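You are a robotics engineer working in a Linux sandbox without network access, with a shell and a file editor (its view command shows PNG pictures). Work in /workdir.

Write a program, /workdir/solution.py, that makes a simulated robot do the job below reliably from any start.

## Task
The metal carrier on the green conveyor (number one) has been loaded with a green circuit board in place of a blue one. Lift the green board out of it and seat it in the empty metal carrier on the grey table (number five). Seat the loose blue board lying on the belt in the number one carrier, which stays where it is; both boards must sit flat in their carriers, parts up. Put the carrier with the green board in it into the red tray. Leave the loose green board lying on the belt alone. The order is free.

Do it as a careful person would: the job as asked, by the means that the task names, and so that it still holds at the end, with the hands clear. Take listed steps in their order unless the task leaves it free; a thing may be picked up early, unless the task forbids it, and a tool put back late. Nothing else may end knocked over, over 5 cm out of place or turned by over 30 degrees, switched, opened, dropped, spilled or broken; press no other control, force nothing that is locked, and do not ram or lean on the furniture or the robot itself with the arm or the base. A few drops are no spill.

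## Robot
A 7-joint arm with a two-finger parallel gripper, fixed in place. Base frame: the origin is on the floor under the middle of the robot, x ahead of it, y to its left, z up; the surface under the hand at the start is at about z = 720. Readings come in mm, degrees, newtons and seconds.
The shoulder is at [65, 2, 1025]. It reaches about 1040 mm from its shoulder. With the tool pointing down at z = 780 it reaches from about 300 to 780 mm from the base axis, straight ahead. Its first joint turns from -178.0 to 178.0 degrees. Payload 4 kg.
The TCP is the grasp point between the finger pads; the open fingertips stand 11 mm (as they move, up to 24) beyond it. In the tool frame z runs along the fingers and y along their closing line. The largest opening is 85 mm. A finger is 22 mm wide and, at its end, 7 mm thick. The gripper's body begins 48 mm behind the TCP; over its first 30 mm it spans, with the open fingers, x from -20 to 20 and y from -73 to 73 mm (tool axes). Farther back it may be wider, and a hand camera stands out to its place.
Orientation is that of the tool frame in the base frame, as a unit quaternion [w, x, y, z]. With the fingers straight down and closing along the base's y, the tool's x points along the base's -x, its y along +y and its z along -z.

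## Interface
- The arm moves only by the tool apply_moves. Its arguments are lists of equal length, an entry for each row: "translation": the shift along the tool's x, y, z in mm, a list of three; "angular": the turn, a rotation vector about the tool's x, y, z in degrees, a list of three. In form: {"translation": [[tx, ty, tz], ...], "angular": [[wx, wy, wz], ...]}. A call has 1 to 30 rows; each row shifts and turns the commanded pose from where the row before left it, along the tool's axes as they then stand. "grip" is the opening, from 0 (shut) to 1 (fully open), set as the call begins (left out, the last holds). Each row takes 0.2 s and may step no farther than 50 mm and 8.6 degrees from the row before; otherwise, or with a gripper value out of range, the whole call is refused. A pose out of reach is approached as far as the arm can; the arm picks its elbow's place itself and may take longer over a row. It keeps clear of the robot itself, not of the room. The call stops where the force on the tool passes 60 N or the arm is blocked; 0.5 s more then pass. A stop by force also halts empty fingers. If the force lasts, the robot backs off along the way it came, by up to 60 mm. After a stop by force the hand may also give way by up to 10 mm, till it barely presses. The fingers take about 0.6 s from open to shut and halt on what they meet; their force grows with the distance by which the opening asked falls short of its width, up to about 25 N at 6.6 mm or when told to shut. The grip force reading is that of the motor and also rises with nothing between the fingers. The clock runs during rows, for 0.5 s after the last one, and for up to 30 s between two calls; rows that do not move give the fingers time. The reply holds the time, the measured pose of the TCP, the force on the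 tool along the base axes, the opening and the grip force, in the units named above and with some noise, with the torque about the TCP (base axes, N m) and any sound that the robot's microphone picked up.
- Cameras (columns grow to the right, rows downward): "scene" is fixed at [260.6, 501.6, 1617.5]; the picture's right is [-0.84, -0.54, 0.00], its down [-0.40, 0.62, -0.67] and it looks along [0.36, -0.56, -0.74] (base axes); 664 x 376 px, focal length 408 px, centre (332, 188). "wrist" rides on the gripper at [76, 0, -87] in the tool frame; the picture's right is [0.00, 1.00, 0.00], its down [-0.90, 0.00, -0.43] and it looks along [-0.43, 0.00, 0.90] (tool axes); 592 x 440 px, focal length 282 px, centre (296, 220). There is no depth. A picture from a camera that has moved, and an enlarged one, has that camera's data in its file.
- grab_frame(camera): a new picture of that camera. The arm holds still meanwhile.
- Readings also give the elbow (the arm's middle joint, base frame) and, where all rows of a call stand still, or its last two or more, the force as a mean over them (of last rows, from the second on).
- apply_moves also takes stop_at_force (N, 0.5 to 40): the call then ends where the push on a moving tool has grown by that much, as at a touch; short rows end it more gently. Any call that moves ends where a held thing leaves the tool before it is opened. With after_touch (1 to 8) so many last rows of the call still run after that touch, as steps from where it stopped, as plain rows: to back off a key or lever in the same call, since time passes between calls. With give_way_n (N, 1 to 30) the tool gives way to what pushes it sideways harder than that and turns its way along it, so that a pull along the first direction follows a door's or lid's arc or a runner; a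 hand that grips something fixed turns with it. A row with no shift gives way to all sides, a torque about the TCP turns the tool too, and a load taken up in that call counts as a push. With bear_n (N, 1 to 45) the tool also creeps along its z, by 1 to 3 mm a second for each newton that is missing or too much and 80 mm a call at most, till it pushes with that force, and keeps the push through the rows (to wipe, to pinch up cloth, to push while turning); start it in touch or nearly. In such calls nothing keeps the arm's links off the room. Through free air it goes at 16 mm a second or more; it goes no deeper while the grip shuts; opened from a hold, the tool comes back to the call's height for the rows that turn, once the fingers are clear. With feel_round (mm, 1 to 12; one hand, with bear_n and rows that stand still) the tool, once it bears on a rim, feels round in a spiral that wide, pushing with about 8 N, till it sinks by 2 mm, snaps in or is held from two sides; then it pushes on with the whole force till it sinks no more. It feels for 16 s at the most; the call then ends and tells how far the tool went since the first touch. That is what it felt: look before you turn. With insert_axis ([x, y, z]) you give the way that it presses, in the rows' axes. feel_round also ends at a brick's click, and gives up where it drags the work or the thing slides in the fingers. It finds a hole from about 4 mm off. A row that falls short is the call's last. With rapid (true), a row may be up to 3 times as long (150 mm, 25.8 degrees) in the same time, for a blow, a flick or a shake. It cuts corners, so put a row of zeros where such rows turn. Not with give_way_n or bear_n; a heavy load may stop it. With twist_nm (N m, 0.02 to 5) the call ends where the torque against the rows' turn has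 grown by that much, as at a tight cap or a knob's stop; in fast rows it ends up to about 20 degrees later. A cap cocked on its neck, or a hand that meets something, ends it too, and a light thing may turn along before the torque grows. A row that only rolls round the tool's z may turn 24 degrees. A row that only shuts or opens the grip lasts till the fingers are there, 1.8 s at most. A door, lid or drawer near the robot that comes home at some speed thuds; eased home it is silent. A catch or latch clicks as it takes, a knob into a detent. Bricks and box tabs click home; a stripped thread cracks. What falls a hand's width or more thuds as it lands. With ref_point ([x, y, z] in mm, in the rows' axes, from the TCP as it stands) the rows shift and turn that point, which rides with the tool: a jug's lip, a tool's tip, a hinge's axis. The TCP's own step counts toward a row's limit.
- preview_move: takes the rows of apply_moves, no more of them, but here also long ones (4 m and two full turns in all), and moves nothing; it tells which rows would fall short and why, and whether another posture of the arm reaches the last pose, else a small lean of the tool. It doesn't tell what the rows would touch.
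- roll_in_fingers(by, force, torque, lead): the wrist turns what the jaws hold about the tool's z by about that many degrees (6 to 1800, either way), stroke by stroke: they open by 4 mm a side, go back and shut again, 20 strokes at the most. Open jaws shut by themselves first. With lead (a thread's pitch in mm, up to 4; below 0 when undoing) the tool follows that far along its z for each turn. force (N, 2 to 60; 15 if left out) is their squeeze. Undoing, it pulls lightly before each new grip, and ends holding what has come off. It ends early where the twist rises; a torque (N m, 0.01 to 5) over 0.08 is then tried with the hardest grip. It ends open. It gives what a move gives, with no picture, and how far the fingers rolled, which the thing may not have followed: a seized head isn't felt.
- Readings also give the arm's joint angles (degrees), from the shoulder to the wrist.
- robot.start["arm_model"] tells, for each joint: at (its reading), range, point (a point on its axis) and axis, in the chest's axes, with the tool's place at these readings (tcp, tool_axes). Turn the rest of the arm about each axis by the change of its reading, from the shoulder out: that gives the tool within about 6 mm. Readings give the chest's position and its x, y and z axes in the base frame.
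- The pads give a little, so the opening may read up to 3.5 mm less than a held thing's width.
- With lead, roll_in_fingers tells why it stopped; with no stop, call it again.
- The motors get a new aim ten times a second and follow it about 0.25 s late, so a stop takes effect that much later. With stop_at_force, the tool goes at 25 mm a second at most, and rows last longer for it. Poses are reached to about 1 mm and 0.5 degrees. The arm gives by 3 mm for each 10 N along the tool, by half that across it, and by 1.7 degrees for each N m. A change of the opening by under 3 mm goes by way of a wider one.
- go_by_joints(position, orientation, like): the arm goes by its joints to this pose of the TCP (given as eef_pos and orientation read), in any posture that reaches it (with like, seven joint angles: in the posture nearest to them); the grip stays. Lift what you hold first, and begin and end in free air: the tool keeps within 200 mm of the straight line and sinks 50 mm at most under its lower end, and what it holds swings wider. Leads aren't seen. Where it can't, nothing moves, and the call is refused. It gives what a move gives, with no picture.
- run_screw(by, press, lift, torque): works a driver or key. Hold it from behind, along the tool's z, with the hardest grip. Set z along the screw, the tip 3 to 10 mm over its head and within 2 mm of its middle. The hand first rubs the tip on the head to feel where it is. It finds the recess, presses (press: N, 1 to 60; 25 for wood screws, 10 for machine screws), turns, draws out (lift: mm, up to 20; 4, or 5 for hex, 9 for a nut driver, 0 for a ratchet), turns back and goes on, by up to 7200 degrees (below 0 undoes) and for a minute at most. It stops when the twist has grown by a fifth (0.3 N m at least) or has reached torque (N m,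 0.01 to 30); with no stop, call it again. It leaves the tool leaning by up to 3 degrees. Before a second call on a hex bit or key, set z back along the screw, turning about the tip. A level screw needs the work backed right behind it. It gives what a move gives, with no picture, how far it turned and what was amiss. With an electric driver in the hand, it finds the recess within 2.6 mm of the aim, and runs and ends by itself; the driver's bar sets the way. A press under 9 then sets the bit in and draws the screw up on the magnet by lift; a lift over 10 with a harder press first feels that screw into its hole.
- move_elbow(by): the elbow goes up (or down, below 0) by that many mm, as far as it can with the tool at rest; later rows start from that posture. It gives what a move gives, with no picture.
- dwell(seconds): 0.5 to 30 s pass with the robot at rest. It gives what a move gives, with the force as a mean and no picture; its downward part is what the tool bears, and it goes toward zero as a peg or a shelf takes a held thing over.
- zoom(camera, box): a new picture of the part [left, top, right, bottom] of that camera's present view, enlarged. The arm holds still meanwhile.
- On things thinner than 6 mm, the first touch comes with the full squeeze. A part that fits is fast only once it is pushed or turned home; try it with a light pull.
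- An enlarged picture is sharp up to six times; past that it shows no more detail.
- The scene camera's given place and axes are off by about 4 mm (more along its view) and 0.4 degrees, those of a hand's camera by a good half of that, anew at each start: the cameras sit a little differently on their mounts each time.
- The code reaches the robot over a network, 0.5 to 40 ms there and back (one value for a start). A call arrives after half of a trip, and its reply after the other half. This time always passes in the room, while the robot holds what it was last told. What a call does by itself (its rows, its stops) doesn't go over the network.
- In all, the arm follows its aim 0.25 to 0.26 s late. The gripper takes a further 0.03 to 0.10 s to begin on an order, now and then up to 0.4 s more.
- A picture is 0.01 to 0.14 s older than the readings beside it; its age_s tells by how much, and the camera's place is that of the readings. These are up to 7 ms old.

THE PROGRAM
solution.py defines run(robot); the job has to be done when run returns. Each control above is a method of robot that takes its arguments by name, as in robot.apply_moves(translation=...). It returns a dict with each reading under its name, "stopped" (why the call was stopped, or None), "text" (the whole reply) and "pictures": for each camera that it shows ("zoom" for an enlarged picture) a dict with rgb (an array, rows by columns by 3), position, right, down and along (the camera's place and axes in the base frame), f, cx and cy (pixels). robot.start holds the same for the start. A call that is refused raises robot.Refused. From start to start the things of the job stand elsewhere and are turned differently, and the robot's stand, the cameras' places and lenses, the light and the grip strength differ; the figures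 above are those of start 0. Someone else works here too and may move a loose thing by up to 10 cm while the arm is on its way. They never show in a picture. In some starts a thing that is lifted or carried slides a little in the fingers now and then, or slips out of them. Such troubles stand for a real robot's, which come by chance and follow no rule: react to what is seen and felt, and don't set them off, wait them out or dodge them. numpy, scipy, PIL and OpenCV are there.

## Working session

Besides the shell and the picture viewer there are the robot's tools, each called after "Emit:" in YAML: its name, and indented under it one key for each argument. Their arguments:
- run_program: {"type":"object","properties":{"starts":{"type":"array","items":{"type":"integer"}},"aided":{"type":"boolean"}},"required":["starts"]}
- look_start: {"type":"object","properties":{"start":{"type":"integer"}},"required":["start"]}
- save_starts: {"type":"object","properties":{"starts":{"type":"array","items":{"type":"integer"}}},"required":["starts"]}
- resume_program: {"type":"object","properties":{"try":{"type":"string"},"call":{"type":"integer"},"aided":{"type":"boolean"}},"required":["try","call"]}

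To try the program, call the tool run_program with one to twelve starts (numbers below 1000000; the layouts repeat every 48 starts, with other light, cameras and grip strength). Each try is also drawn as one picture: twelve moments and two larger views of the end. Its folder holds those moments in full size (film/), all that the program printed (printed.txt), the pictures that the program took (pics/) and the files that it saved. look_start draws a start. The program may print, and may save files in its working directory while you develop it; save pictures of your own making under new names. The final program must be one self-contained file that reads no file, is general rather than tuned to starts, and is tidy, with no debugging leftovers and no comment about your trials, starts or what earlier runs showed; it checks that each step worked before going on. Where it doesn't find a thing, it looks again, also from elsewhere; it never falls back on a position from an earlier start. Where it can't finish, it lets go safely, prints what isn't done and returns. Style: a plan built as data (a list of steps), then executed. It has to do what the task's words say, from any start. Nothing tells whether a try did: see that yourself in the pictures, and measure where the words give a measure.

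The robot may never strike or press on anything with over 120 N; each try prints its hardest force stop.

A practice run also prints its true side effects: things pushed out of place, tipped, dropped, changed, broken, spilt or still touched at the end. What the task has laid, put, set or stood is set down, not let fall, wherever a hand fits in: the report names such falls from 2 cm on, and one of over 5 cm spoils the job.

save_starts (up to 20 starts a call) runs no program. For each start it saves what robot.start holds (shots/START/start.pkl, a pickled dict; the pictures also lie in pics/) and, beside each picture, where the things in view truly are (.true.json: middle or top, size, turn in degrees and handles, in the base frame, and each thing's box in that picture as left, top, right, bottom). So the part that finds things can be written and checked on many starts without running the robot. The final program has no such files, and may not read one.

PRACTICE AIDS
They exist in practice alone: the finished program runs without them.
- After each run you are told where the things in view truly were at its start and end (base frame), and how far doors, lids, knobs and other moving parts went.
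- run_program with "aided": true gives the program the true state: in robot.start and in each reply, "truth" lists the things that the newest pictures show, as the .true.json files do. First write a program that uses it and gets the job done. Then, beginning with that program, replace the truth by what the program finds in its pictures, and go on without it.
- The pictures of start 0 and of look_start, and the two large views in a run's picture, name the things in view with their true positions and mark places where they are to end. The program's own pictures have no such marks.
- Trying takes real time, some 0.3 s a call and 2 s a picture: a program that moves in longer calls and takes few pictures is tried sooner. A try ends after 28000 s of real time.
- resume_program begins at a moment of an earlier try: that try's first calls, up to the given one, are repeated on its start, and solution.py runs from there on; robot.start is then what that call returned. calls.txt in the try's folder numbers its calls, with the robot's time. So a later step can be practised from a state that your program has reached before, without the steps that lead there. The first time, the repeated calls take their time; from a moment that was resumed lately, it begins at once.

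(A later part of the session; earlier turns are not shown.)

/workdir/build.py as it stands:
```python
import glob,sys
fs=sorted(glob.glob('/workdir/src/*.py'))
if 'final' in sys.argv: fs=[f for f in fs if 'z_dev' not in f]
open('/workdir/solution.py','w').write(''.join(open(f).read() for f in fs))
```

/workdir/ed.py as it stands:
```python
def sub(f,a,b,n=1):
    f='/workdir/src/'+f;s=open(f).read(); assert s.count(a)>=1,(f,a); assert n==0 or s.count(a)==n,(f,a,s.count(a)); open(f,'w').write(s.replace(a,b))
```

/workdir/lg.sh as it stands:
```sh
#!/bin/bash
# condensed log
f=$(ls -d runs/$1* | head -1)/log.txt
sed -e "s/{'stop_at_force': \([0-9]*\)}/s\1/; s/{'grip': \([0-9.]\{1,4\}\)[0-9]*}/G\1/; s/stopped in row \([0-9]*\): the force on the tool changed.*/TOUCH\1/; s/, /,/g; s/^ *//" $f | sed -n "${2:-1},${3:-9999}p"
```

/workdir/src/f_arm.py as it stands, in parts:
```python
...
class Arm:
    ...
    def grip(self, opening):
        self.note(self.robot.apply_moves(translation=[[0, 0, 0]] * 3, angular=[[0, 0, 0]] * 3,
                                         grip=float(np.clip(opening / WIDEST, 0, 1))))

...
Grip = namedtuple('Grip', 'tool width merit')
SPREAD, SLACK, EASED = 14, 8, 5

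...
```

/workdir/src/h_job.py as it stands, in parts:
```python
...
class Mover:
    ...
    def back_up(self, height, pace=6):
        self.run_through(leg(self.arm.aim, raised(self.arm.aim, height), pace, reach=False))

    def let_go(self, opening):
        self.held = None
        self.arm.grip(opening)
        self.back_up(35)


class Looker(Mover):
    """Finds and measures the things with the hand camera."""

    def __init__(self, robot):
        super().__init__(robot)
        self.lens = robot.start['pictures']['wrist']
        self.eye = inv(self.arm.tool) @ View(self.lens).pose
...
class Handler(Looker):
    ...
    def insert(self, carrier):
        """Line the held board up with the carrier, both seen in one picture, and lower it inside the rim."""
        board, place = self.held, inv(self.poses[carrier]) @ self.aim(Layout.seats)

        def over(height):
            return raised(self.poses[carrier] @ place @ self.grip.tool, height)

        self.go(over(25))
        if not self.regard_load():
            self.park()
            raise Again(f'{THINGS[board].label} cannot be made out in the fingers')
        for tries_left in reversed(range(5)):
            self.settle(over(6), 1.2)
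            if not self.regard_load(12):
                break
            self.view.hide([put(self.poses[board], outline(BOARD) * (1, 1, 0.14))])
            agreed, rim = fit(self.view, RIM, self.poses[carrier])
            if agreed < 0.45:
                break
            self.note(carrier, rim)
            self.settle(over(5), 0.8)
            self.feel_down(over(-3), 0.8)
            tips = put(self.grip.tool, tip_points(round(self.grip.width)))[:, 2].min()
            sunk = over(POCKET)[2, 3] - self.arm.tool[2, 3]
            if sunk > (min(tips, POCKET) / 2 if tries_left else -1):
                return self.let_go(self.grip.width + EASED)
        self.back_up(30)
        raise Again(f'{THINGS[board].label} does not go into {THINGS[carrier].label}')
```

```bash
cd /workdir && ./lg.sh 015_start5 | grep -v '^sweep' | sed 's/ q\[.*\] / /' | cut -c1-150 | sed -n '18,175p'
```

```text
#17 t54 n12  [827.1,-51.0,957.4] F[-0.7,-0.1,-0.1] g85.5  
L8 board q0.69 (854.8 -78.7 871.6 y-90.0 t0.2) from (854.0 -77.7 873.0 y-90.0 t0.0) s2.9
seat the green board in carrier five
PICK green w54 m1.00 at (853.2 -79.0 873.0 y-90.0 t0.0) tips 3.0 tool (851.5 -79.5 899.3 y180.0 t25.0)
#19 t56 n3 G1.0 [827.1,-50.9,957.6] F[-0.1,-0.6,-0.3] g85.5  
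#20 t59 n13  [823.8,-78.3,960.0] F[0.3,0.4,0.1] g85.5  
L9 board q0.73 (853.2 -78.9 873.1 y-90.0 t0.1) from (853.2 -79.0 873.0 y-90.0 t0.0) s3.2
#22 t60 n3 G0.8 [823.9,-78.2,960.1] F[0.0,0.1,0.0] g68.3  
#23 t62 n5  [851.1,-79.5,936.0] F[-0.4,-0.4,-0.4] g68.3  
#24 t64 n7 s5 [850.8,-78.8,913.0] F[-0.4,0.2,0.7] g68.3  
#25 t65 n5 s5 [851.6,-78.8,900.0] F[0.1,0.2,-0.2] g68.3  
#26 t66 n3 G0.0 [851.6,-78.7,900.1] F[0.6,-0.3,0.3] g53.6  
#27 t68 n7  [851.9,-79.5,909.6] F[-0.7,0.0,-0.2] g53.6  
#28 t76 n30  [522.3,-127.1,845.4] F[-0.4,-0.4,-0.8] g0.0 stopped in row 30: the held thing left the tool; the command heard: thud
#29 t78 n8  [521.8,-127.4,875.3] F[0.2,0.1,-0.6] g0.0  
#30 t80 n3 G1.0 [521.8,-127.4,875.3] F[-0.9,0.3,0.1] g85.2  
did not work: the green board slipped out of the fingers
find what has slipped
#31 t82 n7  [508.7,-150.0,806.9] F[-0.1,-0.5,-0.4] g85.2  
L10 board q0.75 (523.4 -121.8 721.4 y-32.2 t0.1) from (523.2 -125.7 721.0 y-29.4 t0.0) s3.2
seat the green board in carrier five
PICK green w54 m1.00 at (523.4 -121.8 721.0 y-32.2 t0.0) tips 1.5 tool (522.9 -123.5 745.8 y-122.2 t25.0)
#33 t84 n3 G1.0 [508.8,-149.9,807.1] F[0.3,-1.2,0.5] g85.2  
#34 t85 n4  [507.6,-144.6,807.6] F[-0.6,-0.4,0.0] g85.2  
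L11 board q0.77 (523.2 -121.6 721.4 y-32.2 t0.1) from (523.4 -121.8 721.0 y-32.2 t0.0) s3.2
#36 t86 n3 G0.8 [507.6,-144.7,807.6] F[-0.3,-0.1,0.6] g68.5  
#37 t88 n6  [522.9,-124.5,782.1] F[0.2,0.5,0.1] g68.5  
#38 t90 n7 s5 [523.7,-123.1,760.1] F[0.5,-0.4,-0.4] g68.5  
#39 t92 n5 s5 [521.9,-122.2,745.6] F[0.4,-0.8,0.0] g68.5  
#40 t92 n1 s5 [522.5,-123.8,745.8] F[0.1,-0.7,-0.2] g68.5  
#41 t94 n3 G0.0 [523.2,-123.8,746.1] F[0.6,0.2,-0.4] g53.8  
#42 t96 n7  [522.7,-123.4,755.3] F[-0.7,0.1,0.3] g53.8  
#43 t98 n6  [522.2,-130.0,789.5] F[0.5,0.9,-1.3] g53.8  
L12 carrier q0.85 (461.1 -27.8 720.1 y-26.1 t0.0) from (462.3 -26.2 720.0 y-26.0 t0.0) s2.9
#45 t100 n9  [461.8,-29.2,793.6] F[0.2,-0.5,-0.7] g53.8  
L13 board q0.70 (461.9 -27.4 767.8 y-26.0 t0.4) from (461.6 -27.0 768.5 y-25.9 t0.1) s3.2
INHAND True [ 0.54 -0.22 -0.72] [ 0.39  0.15 -0.02]
#47 t102 n6 s5 [460.5,-29.3,774.6] F[-0.3,0.0,0.2] g53.8  
L14 board q0.76 (460.8 -27.5 748.8 y-26.0 t0.4) from (460.7 -27.6 748.8 y-26.1 t0.3) s3.5
INHAND True [0.1  0.1  0.02] [0.05 0.1  0.09]
L15 rim q0.78 (461.2 -28.1 720.0 y-26.0 t0.0) from (461.0 -27.7 720.0 y-26.1 t0.0) s2.9
#49 t103 n1 s5 [460.6,-30.5,773.5] F[-0.6,0.8,0.5] g53.8  
#50 t103 n1 s5 [460.5,-29.1,774.3] F[0.3,0.3,-0.4] g53.8  
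#51 t107 n16 s3 [461.1,-28.5,768.9] F[-0.3,-0.2,1.1] g53.8 TOUCH14
#52 t108 n3 G0.69 [461.1,-28.5,769.0] F[1.2,0.1,-0.6] g59.8  
#53 t111 n10  [461.5,-29.3,803.2] F[-0.3,-0.4,-0.8] g59.8  
#54 t112 n5  [447.9,-52.8,830.7] F[-0.3,0.2,0.7] g59.8  
L16 board q0.76 (461.3 -26.9 743.1 y-26.0 t0.1) from (461.4 -26.8 743.1 y-25.9 t0.1) s3.2
L17 rim q0.91 (461.2 -27.7 720.0 y-26.0 t0.0) from (461.3 -26.8 720.0 y-26.0 t0.0) s2.9
put carrier five into the red tray
PICK five w68 m1.00 at (461.3 -26.8 720.0 y-26.0 t0.0) tips 6.0 tool (461.3 -26.8 743.1 y-116.0 t0.0)
#56 t114 n3 G1.0 [447.9,-52.8,830.6] F[-0.6,0.0,-0.2] g85.3  
#57 t117 n9  [463.6,-20.5,833.6] F[0.2,-0.5,-1.1] g85.3  
L18 board q0.76 (461.1 -26.7 743.1 y-26.0 t0.2) from (461.3 -26.8 743.0 y-26.0 t0.0) s3.4
#59 t118 n3 G0.96 [463.6,-20.5,833.6] F[1.5,0.6,-0.4] g82.5  
#60 t120 n6  [460.1,-27.1,778.0] F[-0.1,0.1,0.4] g82.5  
#61 t122 n7 s5 [461.3,-26.4,757.0] F[0.2,-1.4,0.4] g82.5  
#62 t123 n5 s5 [461.2,-26.2,742.3] F[-0.5,0.7,0.4] g82.5  
#63 t124 n1 s5 [461.6,-26.1,742.9] F[-0.4,0.0,-0.6] g82.5  
#64 t126 n3 G0.0 [461.7,-26.1,743.0] F[0.0,0.6,-0.6] g68.3  
#65 t128 n7  [461.1,-27.3,753.6] F[0.3,0.3,2.0] g68.3  
#66 t130 n20  [462.0,-83.0,797.9] F[-0.4,-0.7,-0.3] g0.0 stopped in row 8: the held thing left the tool; the commande 
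#67 t132 n8  [463.2,-80.8,827.9] F[0.6,1.4,-0.5] g0.0  
#68 t134 n3 G1.0 [463.2,-80.7,828.0] F[0.3,-0.4,-0.2] g85.2  
did not work: carrier five slipped out of the fingers
find what has slipped
#69 t136 n9  [442.3,-104.9,829.4] F[-0.5,-0.3,0.2] g85.2  
L19 board q0.07 (442.9 -85.0 742.7 y-32.0 t5.1) from (461.2 -83.7 743.0 y-40.1 t0.0) s3.2
PRINT q0.68 (456.2 -28.0 743.4 y-26.8 t0.2)
L20 rim q0.98 (456.6 -29.0 720.0 y-26.5 t0.0) from (456.2 -27.9 720.0 y-26.8 t0.0) s2.9
put carrier five into the red tray
PICK five w68 m1.00 at (456.2 -27.9 720.0 y-26.8 t0.0) tips 6.0 tool (456.2 -27.9 743.1 y-116.8 t0.0)
#71 t138 n3 G1.0 [442.3,-104.9,829.3] F[-0.4,-0.1,-1.0] g85.2  
#72 t140 n9  [456.9,-20.7,834.4] F[-1.0,-0.2,0.5] g85.2  
L21 board q0.75 (456.1 -27.8 743.0 y-26.8 t0.2) from (456.2 -27.9 743.0 y-26.8 t0.0) s3.4
#74 t142 n3 G0.96 [456.9,-20.7,834.3] F[-0.6,0.3,-0.2] g82.5  
#75 t143 n6  [455.8,-28.2,778.9] F[0.4,0.3,0.2] g82.5  
#76 t145 n7 s5 [456.0,-27.6,757.2] F[0.4,0.5,-0.1] g82.5  
#77 t147 n5 s5 [456.2,-26.7,743.1] F[1.1,0.3,0.3] g82.5  
#78 t148 n1 s5 [455.7,-27.8,743.1] F[-0.1,0.4,-0.3] g82.5  
#79 t149 n3 G0.0 [455.8,-27.7,743.4] F[0.1,1.6,-0.1] g68.2  
#80 t151 n7  [455.6,-27.9,753.6] F[0.5,1.1,-0.8] g68.2  
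#81 t153 n20  [457.0,-63.6,796.7] F[0.3,-0.6,-1.1] g0.2 stopped in row 7: the held thing left the tool; the commande 
#82 t155 n8  [456.5,-61.5,827.0] F[0.7,-0.5,0.0] g0.2  
#83 t157 n3 G1.0 [456.5,-61.5,826.9] F[-0.2,-0.7,-0.7] g85.2  
did not work: carrier five slipped out of the fingers
find what has slipped
#84 t159 n9  [439.6,-86.2,828.6] F[0.6,-0.3,0.6] g85.2  
L22 board q0.20 (447.7 -54.7 743.5 y-26.1 t4.3) from (457.3 -63.8 743.0 y-35.8 t0.0) s3.2
PRINT q0.73 (454.5 -30.8 743.1 y-26.4 t0.2)
L23 rim q0.98 (453.9 -30.1 720.0 y-26.4 t0.0) from (454.5 -30.7 720.0 y-26.4 t0.0) s2.9
put carrier five into the red tray
PICK five w68 m1.00 at (454.5 -30.7 720.0 y-26.4 t0.0) tips 6.0 tool (454.5 -30.7 743.1 y-116.4 t0.0)
#86 t161 n3 G1.0 [439.7,-86.3,828.6] F[0.2,0.2,-0.2] g85.2  
#87 t164 n9  [456.8,-24.1,833.6] F[-0.1,-1.1,-0.1] g85.2  
L24 board q0.75 (454.2 -30.6 743.3 y-26.4 t0.2) from (454.5 -30.7 743.0 y-26.4 t0.0) s3.4
#89 t165 n3 G0.96 [456.8,-24.1,833.6] F[-0.4,0.4,-0.9] g82.4  
#90 t166 n6  [454.2,-31.5,779.7] F[0.9,-0.2,-0.1] g82.4  
#91 t168 n7 s5 [453.8,-30.1,757.0] F[0.1,-0.1,-0.3] g82.4  
#92 t170 n5 s5 [453.7,-29.4,743.5] F[-0.4,-0.4,0.5] g82.4  
#93 t171 n1 s5 [454.5,-29.5,743.8] F[0.0,0.1,0.3] g82.4  
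#94 t171 n1 s5 [454.4,-29.5,743.7] F[0.4,-0.8,0.8] g82.4  
#95 t172 n1 s5 [453.9,-30.6,743.6] F[-0.7,0.5,-0.9] g82.4  
#96 t174 n3 G0.0 [454.1,-30.6,743.9] F[0.3,0.3,-0.2] g67.8  
#97 t176 n7  [453.8,-30.8,753.2] F[-0.2,0.5,-1.5] g67.8  
#98 t178 n20  [455.0,-84.8,797.2] F[-0.4,-0.5,-0.6] g0.0 stopped in row 8: the held thing left the tool; the commande 
#99 t180 n8  [455.0,-83.9,827.6] F[0.2,0.4,-1.2] g0.0  
#100 t182 n3 G1.0 [455.0,-83.9,827.6] F[-0.5,-0.2,-0.3] g85.3  
did not work: carrier five slipped out of the fingers
find what has slipped
#101 t184 n9  [436.8,-105.5,828.7] F[-0.4,-0.1,-0.3] g85.3  
L25 board q0.08 (453.3 -77.7 745.0 y-44.0 t1.2) from (455.1 -84.9 743.0 y-40.2 t0.0) s3.2
PRINT q0.69 (450.1 -30.4 743.2 y-27.6 t0.1)
L26 rim q0.97 (450.5 -30.9 720.0 y-27.1 t0.0) from (450.0 -30.3 720.0 y-27.6 t0.0) s2.9
put carrier five into the red tray
PICK five w68 m1.00 at (450.0 -30.3 720.0 y-27.6 t0.0) tips 6.0 tool (450.0 -30.3 743.1 y-117.6 t0.0)
#103 t186 n3 G1.0 [436.9,-105.5,828.7] F[1.4,1.0,0.5] g85.3  
#104 t188 n9  [452.0,-23.4,834.1] F[-0.7,-0.1,-0.3] g85.3  
L27 board q0.74 (449.9 -30.4 743.1 y-27.5 t0.2) from (450.0 -30.3 743.0 y-27.6 t0.0) s3.4
#106 t190 n3 G0.96 [451.9,-23.5,834.1] F[-0.6,-0.6,0.6] g82.6  
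#107 t191 n6  [449.6,-29.0,778.5] F[1.0,-0.1,-1.2] g82.6  
#108 t193 n7 s5 [450.4,-30.0,757.8] F[0.5,0.4,1.0] g82.6  
#109 t195 n5 s5 [449.0,-31.1,743.1] F[-0.6,0.4,-0.8] g82.6  
#110 t196 n1 s5 [449.1,-31.1,743.3] F[-0.2,-0.5,0.5] g82.6  
#111 t196 n1 s5 [450.4,-30.9,743.1] F[0.8,0.5,-0.5] g82.6  
#112 t198 n3 G0.0 [450.3,-31.0,743.2] F[0.5,0.5,0.4] g68.0  
#113 t200 n7  [450.2,-30.2,752.2] F[-0.2,-0.3,-1.6] g68.0  
#114 t204 n20  [467.5,-309.6,816.0] F[-0.6,-0.2,-0.1] g68.0  
L28 tray q0.92 (466.7 -312.4 720.0 y0.9 t0.0) from (467.3 -309.3 720.0 y0.7 t0.0) s1.9
#116 t206 n5  [466.2,-312.0,792.0] F[0.4,-0.4,-1.6] g68.0  
L29 board q0.70 (466.4 -311.2 791.6 y-99.2 t0.2) from (466.5 -311.4 791.8 y-99.0 t0.2) s3.6
INHAND True [-0.21 -0.12 -0.16] [ 0.08  0.07 -0.22]
#118 t207 n2 s5 [466.0,-313.1,787.0] F[0.4,0.2,-1.5] g68.0  
#119 t210 n10 s5 [467.1,-312.6,757.9] F[-0.7,-0.4,-1.3] g68.0  
#120 t213 n20 s3 [466.9,-312.9,747.2] F[-0.2,-0.7,1.1] g68.0 TOUCH12
#121 t214 n3 G0.89 [466.9,-312.9,747.3] F[0.3,-1.1,0.4] g76.0  
#122 t216 n10  [466.8,-312.8,782.6] F[-0.3,-0.3,-0.2] g76.0  
#123 t219 n9  [438.3,-306.8,834.0] F[0.4,-0.1,-0.3] g76.0  
L30 board q0.75 (467.4 -312.0 747.0 y-99.2 t0.1) from (467.1 -312.1 747.0 y-99.1 t0.0) s3.2
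L31 rim q0.94 (467.1 -312.6 724.0 y-98.8 t0.0) from (467.4 -312.0 724.0 y-99.2 t0.0) s2.9
lay the blue board ready
PICK blue w6 m0.75 at (846.2 192.5 851.0 y-144.1 t0.0) tips 3.4 tool (868.3 159.0 881.5 y-144.1 t30.0)
#125 t222 n3 G1.0 [438.3,-306.9,833.8] F[0.0,0.8,-0.3] g85.0  
#126 t229 n30  [805.2,157.5,943.8] F[0.1,-0.4,-0.2] g85.0  
#127 t231 n5  [816.2,173.2,935.6] F[0.4,0.6,-0.4] g85.0  
L32 board q0.86 (845.1 191.2 851.4 y-144.1 t0.1) from (846.2 192.5 851.0 y-144.1 t0.0) s4.3
#129 t232 n3 G0.23 [816.2,173.1,936.0] F[-0.2,0.4,0.4] g19.6  
#130 t234 n6  [867.2,158.4,917.7] F[-0.6,-0.6,-0.5] g19.6  
#131 t236 n7 s5 [867.1,157.7,896.3] F[-0.8,0.4,-0.1] g19.6  
#132 t238 n5 s5 [867.4,156.9,883.0] F[0.3,0.5,-0.5] g19.6  
#133 t238 n1 s5 [867.4,156.9,882.7] F[0.6,-0.7,0.1] g19.6  
#134 t239 n1 s5 [867.2,158.0,881.2] F[0.1,0.0,0.1] g19.6  
#135 t240 n3 G0.0 [867.0,158.0,882.2] F[0.5,0.5,1.9] g5.5  
#136 t242 n7  [867.0,157.8,890.9] F[0.0,-0.1,0.2] g5.5  
#137 t246 n8  [856.2,75.9,927.3] F[0.2,0.6,-0.7] g5.5  
L33 board q0.71 (829.0 105.2 896.9 y-135.3 t0.2) from (829.7 105.4 896.1 y-135.5 t0.1) s4.2
INHAND True [ 0.63 -0.27  0.8 ] [0.04 0.16 0.24]
#139 t246 n2 s5 [855.8,77.5,922.0] F[0.0,-0.3,-0.2] g5.5  
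```

```bash
cd /workdir && python3 - <<'E'
from ed import sub
sub('f_arm.py','SPREAD, SLACK, EASED = 14, 8, 5','SPREAD, SLACK, EASED = 14, 8, 3.3')
sub('h_job.py','''                return self.let_go(self.grip.width + EASED)''','''                return self.let_go_inside_rim()''')
sub('h_job.py','''        self.arm.grip(opening)
        self.back_up(35)
''','''        self.arm.grip(opening)
        self.back_up(35)

    def let_go_inside_rim(self):
        """Fingertips that are spread inside a carrier's rim would drag it along, so they leave it barely open."""
        self.held = None
        self.arm.grip(self.grip.width + EASED)
        self.back_up(3, 2.5)
        self.let_go(self.grip.width + SPREAD)
''')
E
python3 build.py; for s in 7 15; do ./lg.sh 015_start$s | grep -v '^sweep' | sed 's/ q\[.*\] / /' | cut -c1-130 | grep -B4 -A6 'slipped out'; echo; done
```

```text
#32 t79 n7  [827.8,-135.1,909.2] F[-0.3,-0.3,-0.5] g53.7  
#33 t86 n30  [455.8,-154.3,804.8] F[0.1,-0.1,1.0] g0.0 stopped in row 30: the held thing left the tool; the command 
#34 t88 n8  [455.9,-154.0,835.0] F[0.1,-0.2,0.0] g0.0  
#35 t89 n3 G1.0 [455.9,-154.0,834.9] F[-0.3,0.3,0.6] g85.2  
did not work: the green board slipped out of the fingers
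find what has slipped
#36 t91 n5  [434.5,-174.4,815.3] F[0.8,1.2,-0.2] g85.2  
L13 board q0.07 (469.4 -156.3 720.8 y-43.1 t1.9) from (456.4 -151.7 721.0 y-42.0 t0.0) s3.2
PRINT q0.68 (499.4 -195.4 725.0 y-70.3 t0.1)
seat the green board in carrier five
PICK green w54 m0.55 at (499.4 -195.4 725.0 y-70.3 t0.0) tips 1.5 tool (510.2 -192.1 749.6 y-160.3 t20.0)
--
#88 t174 n7  [828.9,232.1,892.2] F[0.1,-0.6,0.6] g5.9  
#89 t177 n11  [817.9,199.8,921.3] F[0.1,-0.6,-0.9] g0.1 stopped in row 7: the held thing left the tool; the commande 
#90 t179 n8  [818.3,199.8,952.8] F[0.1,0.5,-0.9] g0.1  
#91 t181 n3 G1.0 [818.2,199.7,951.8] F[0.0,0.1,-0.4] g85.2  
did not work: the blue board slipped out of the fingers
find what has slipped
#92 t183 n6  [797.1,249.1,944.8] F[0.0,-0.4,-0.1] g85.2  
L27 board q0.09 (816.6 250.1 848.9 y173.5 t6.3) from (827.7 239.3 851.0 y165.0 t0.0) s4.3
PRINT q0.78 (826.0 264.6 850.9 y-176.7 t0.0)
lay the blue board ready
PICK blue w6 m0.80 at (826.0 264.6 851.0 y-176.7 t0.0) tips 3.4 tool (828.9 224.6 881.7 y-176.7 t25.0)

L11 carrier q0.83 (448.8 302.2 719.9 y-24.4 t0.2) from (445.9 301.8 720.0 y-24.4 t0.0) s2.9
#30 t66 n9  [448.1,300.7,795.7] F[0.2,-0.8,-0.2] g0.0 stopped in row 9: the held thing left the tool; the commande 
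#31 t68 n8  [448.9,301.4,825.3] F[0.2,0.5,0.6] g0.0  
#32 t70 n3 G1.0 [448.8,301.3,825.1] F[0.0,0.2,-0.7] g85.2  
did not work: the green board slipped out of the fingers
find what has slipped
#33 t72 n5  [435.6,272.6,806.3] F[0.0,0.6,0.3] g85.2  
L12 board q0.19 (456.1 289.9 723.4 y-24.3 t6.2) from (448.1 302.8 721.0 y-24.6 t0.0) s3.3
PRINT q0.79 (453.5 295.6 745.7 y-24.3 t3.5)
seat the green board in carrier five
PICK green w54 m1.00 at (453.5 295.6 745.7 y-24.3 t3.5) tips 1.5 tool (452.2 295.0 770.5 y-114.2 t23.8)
```

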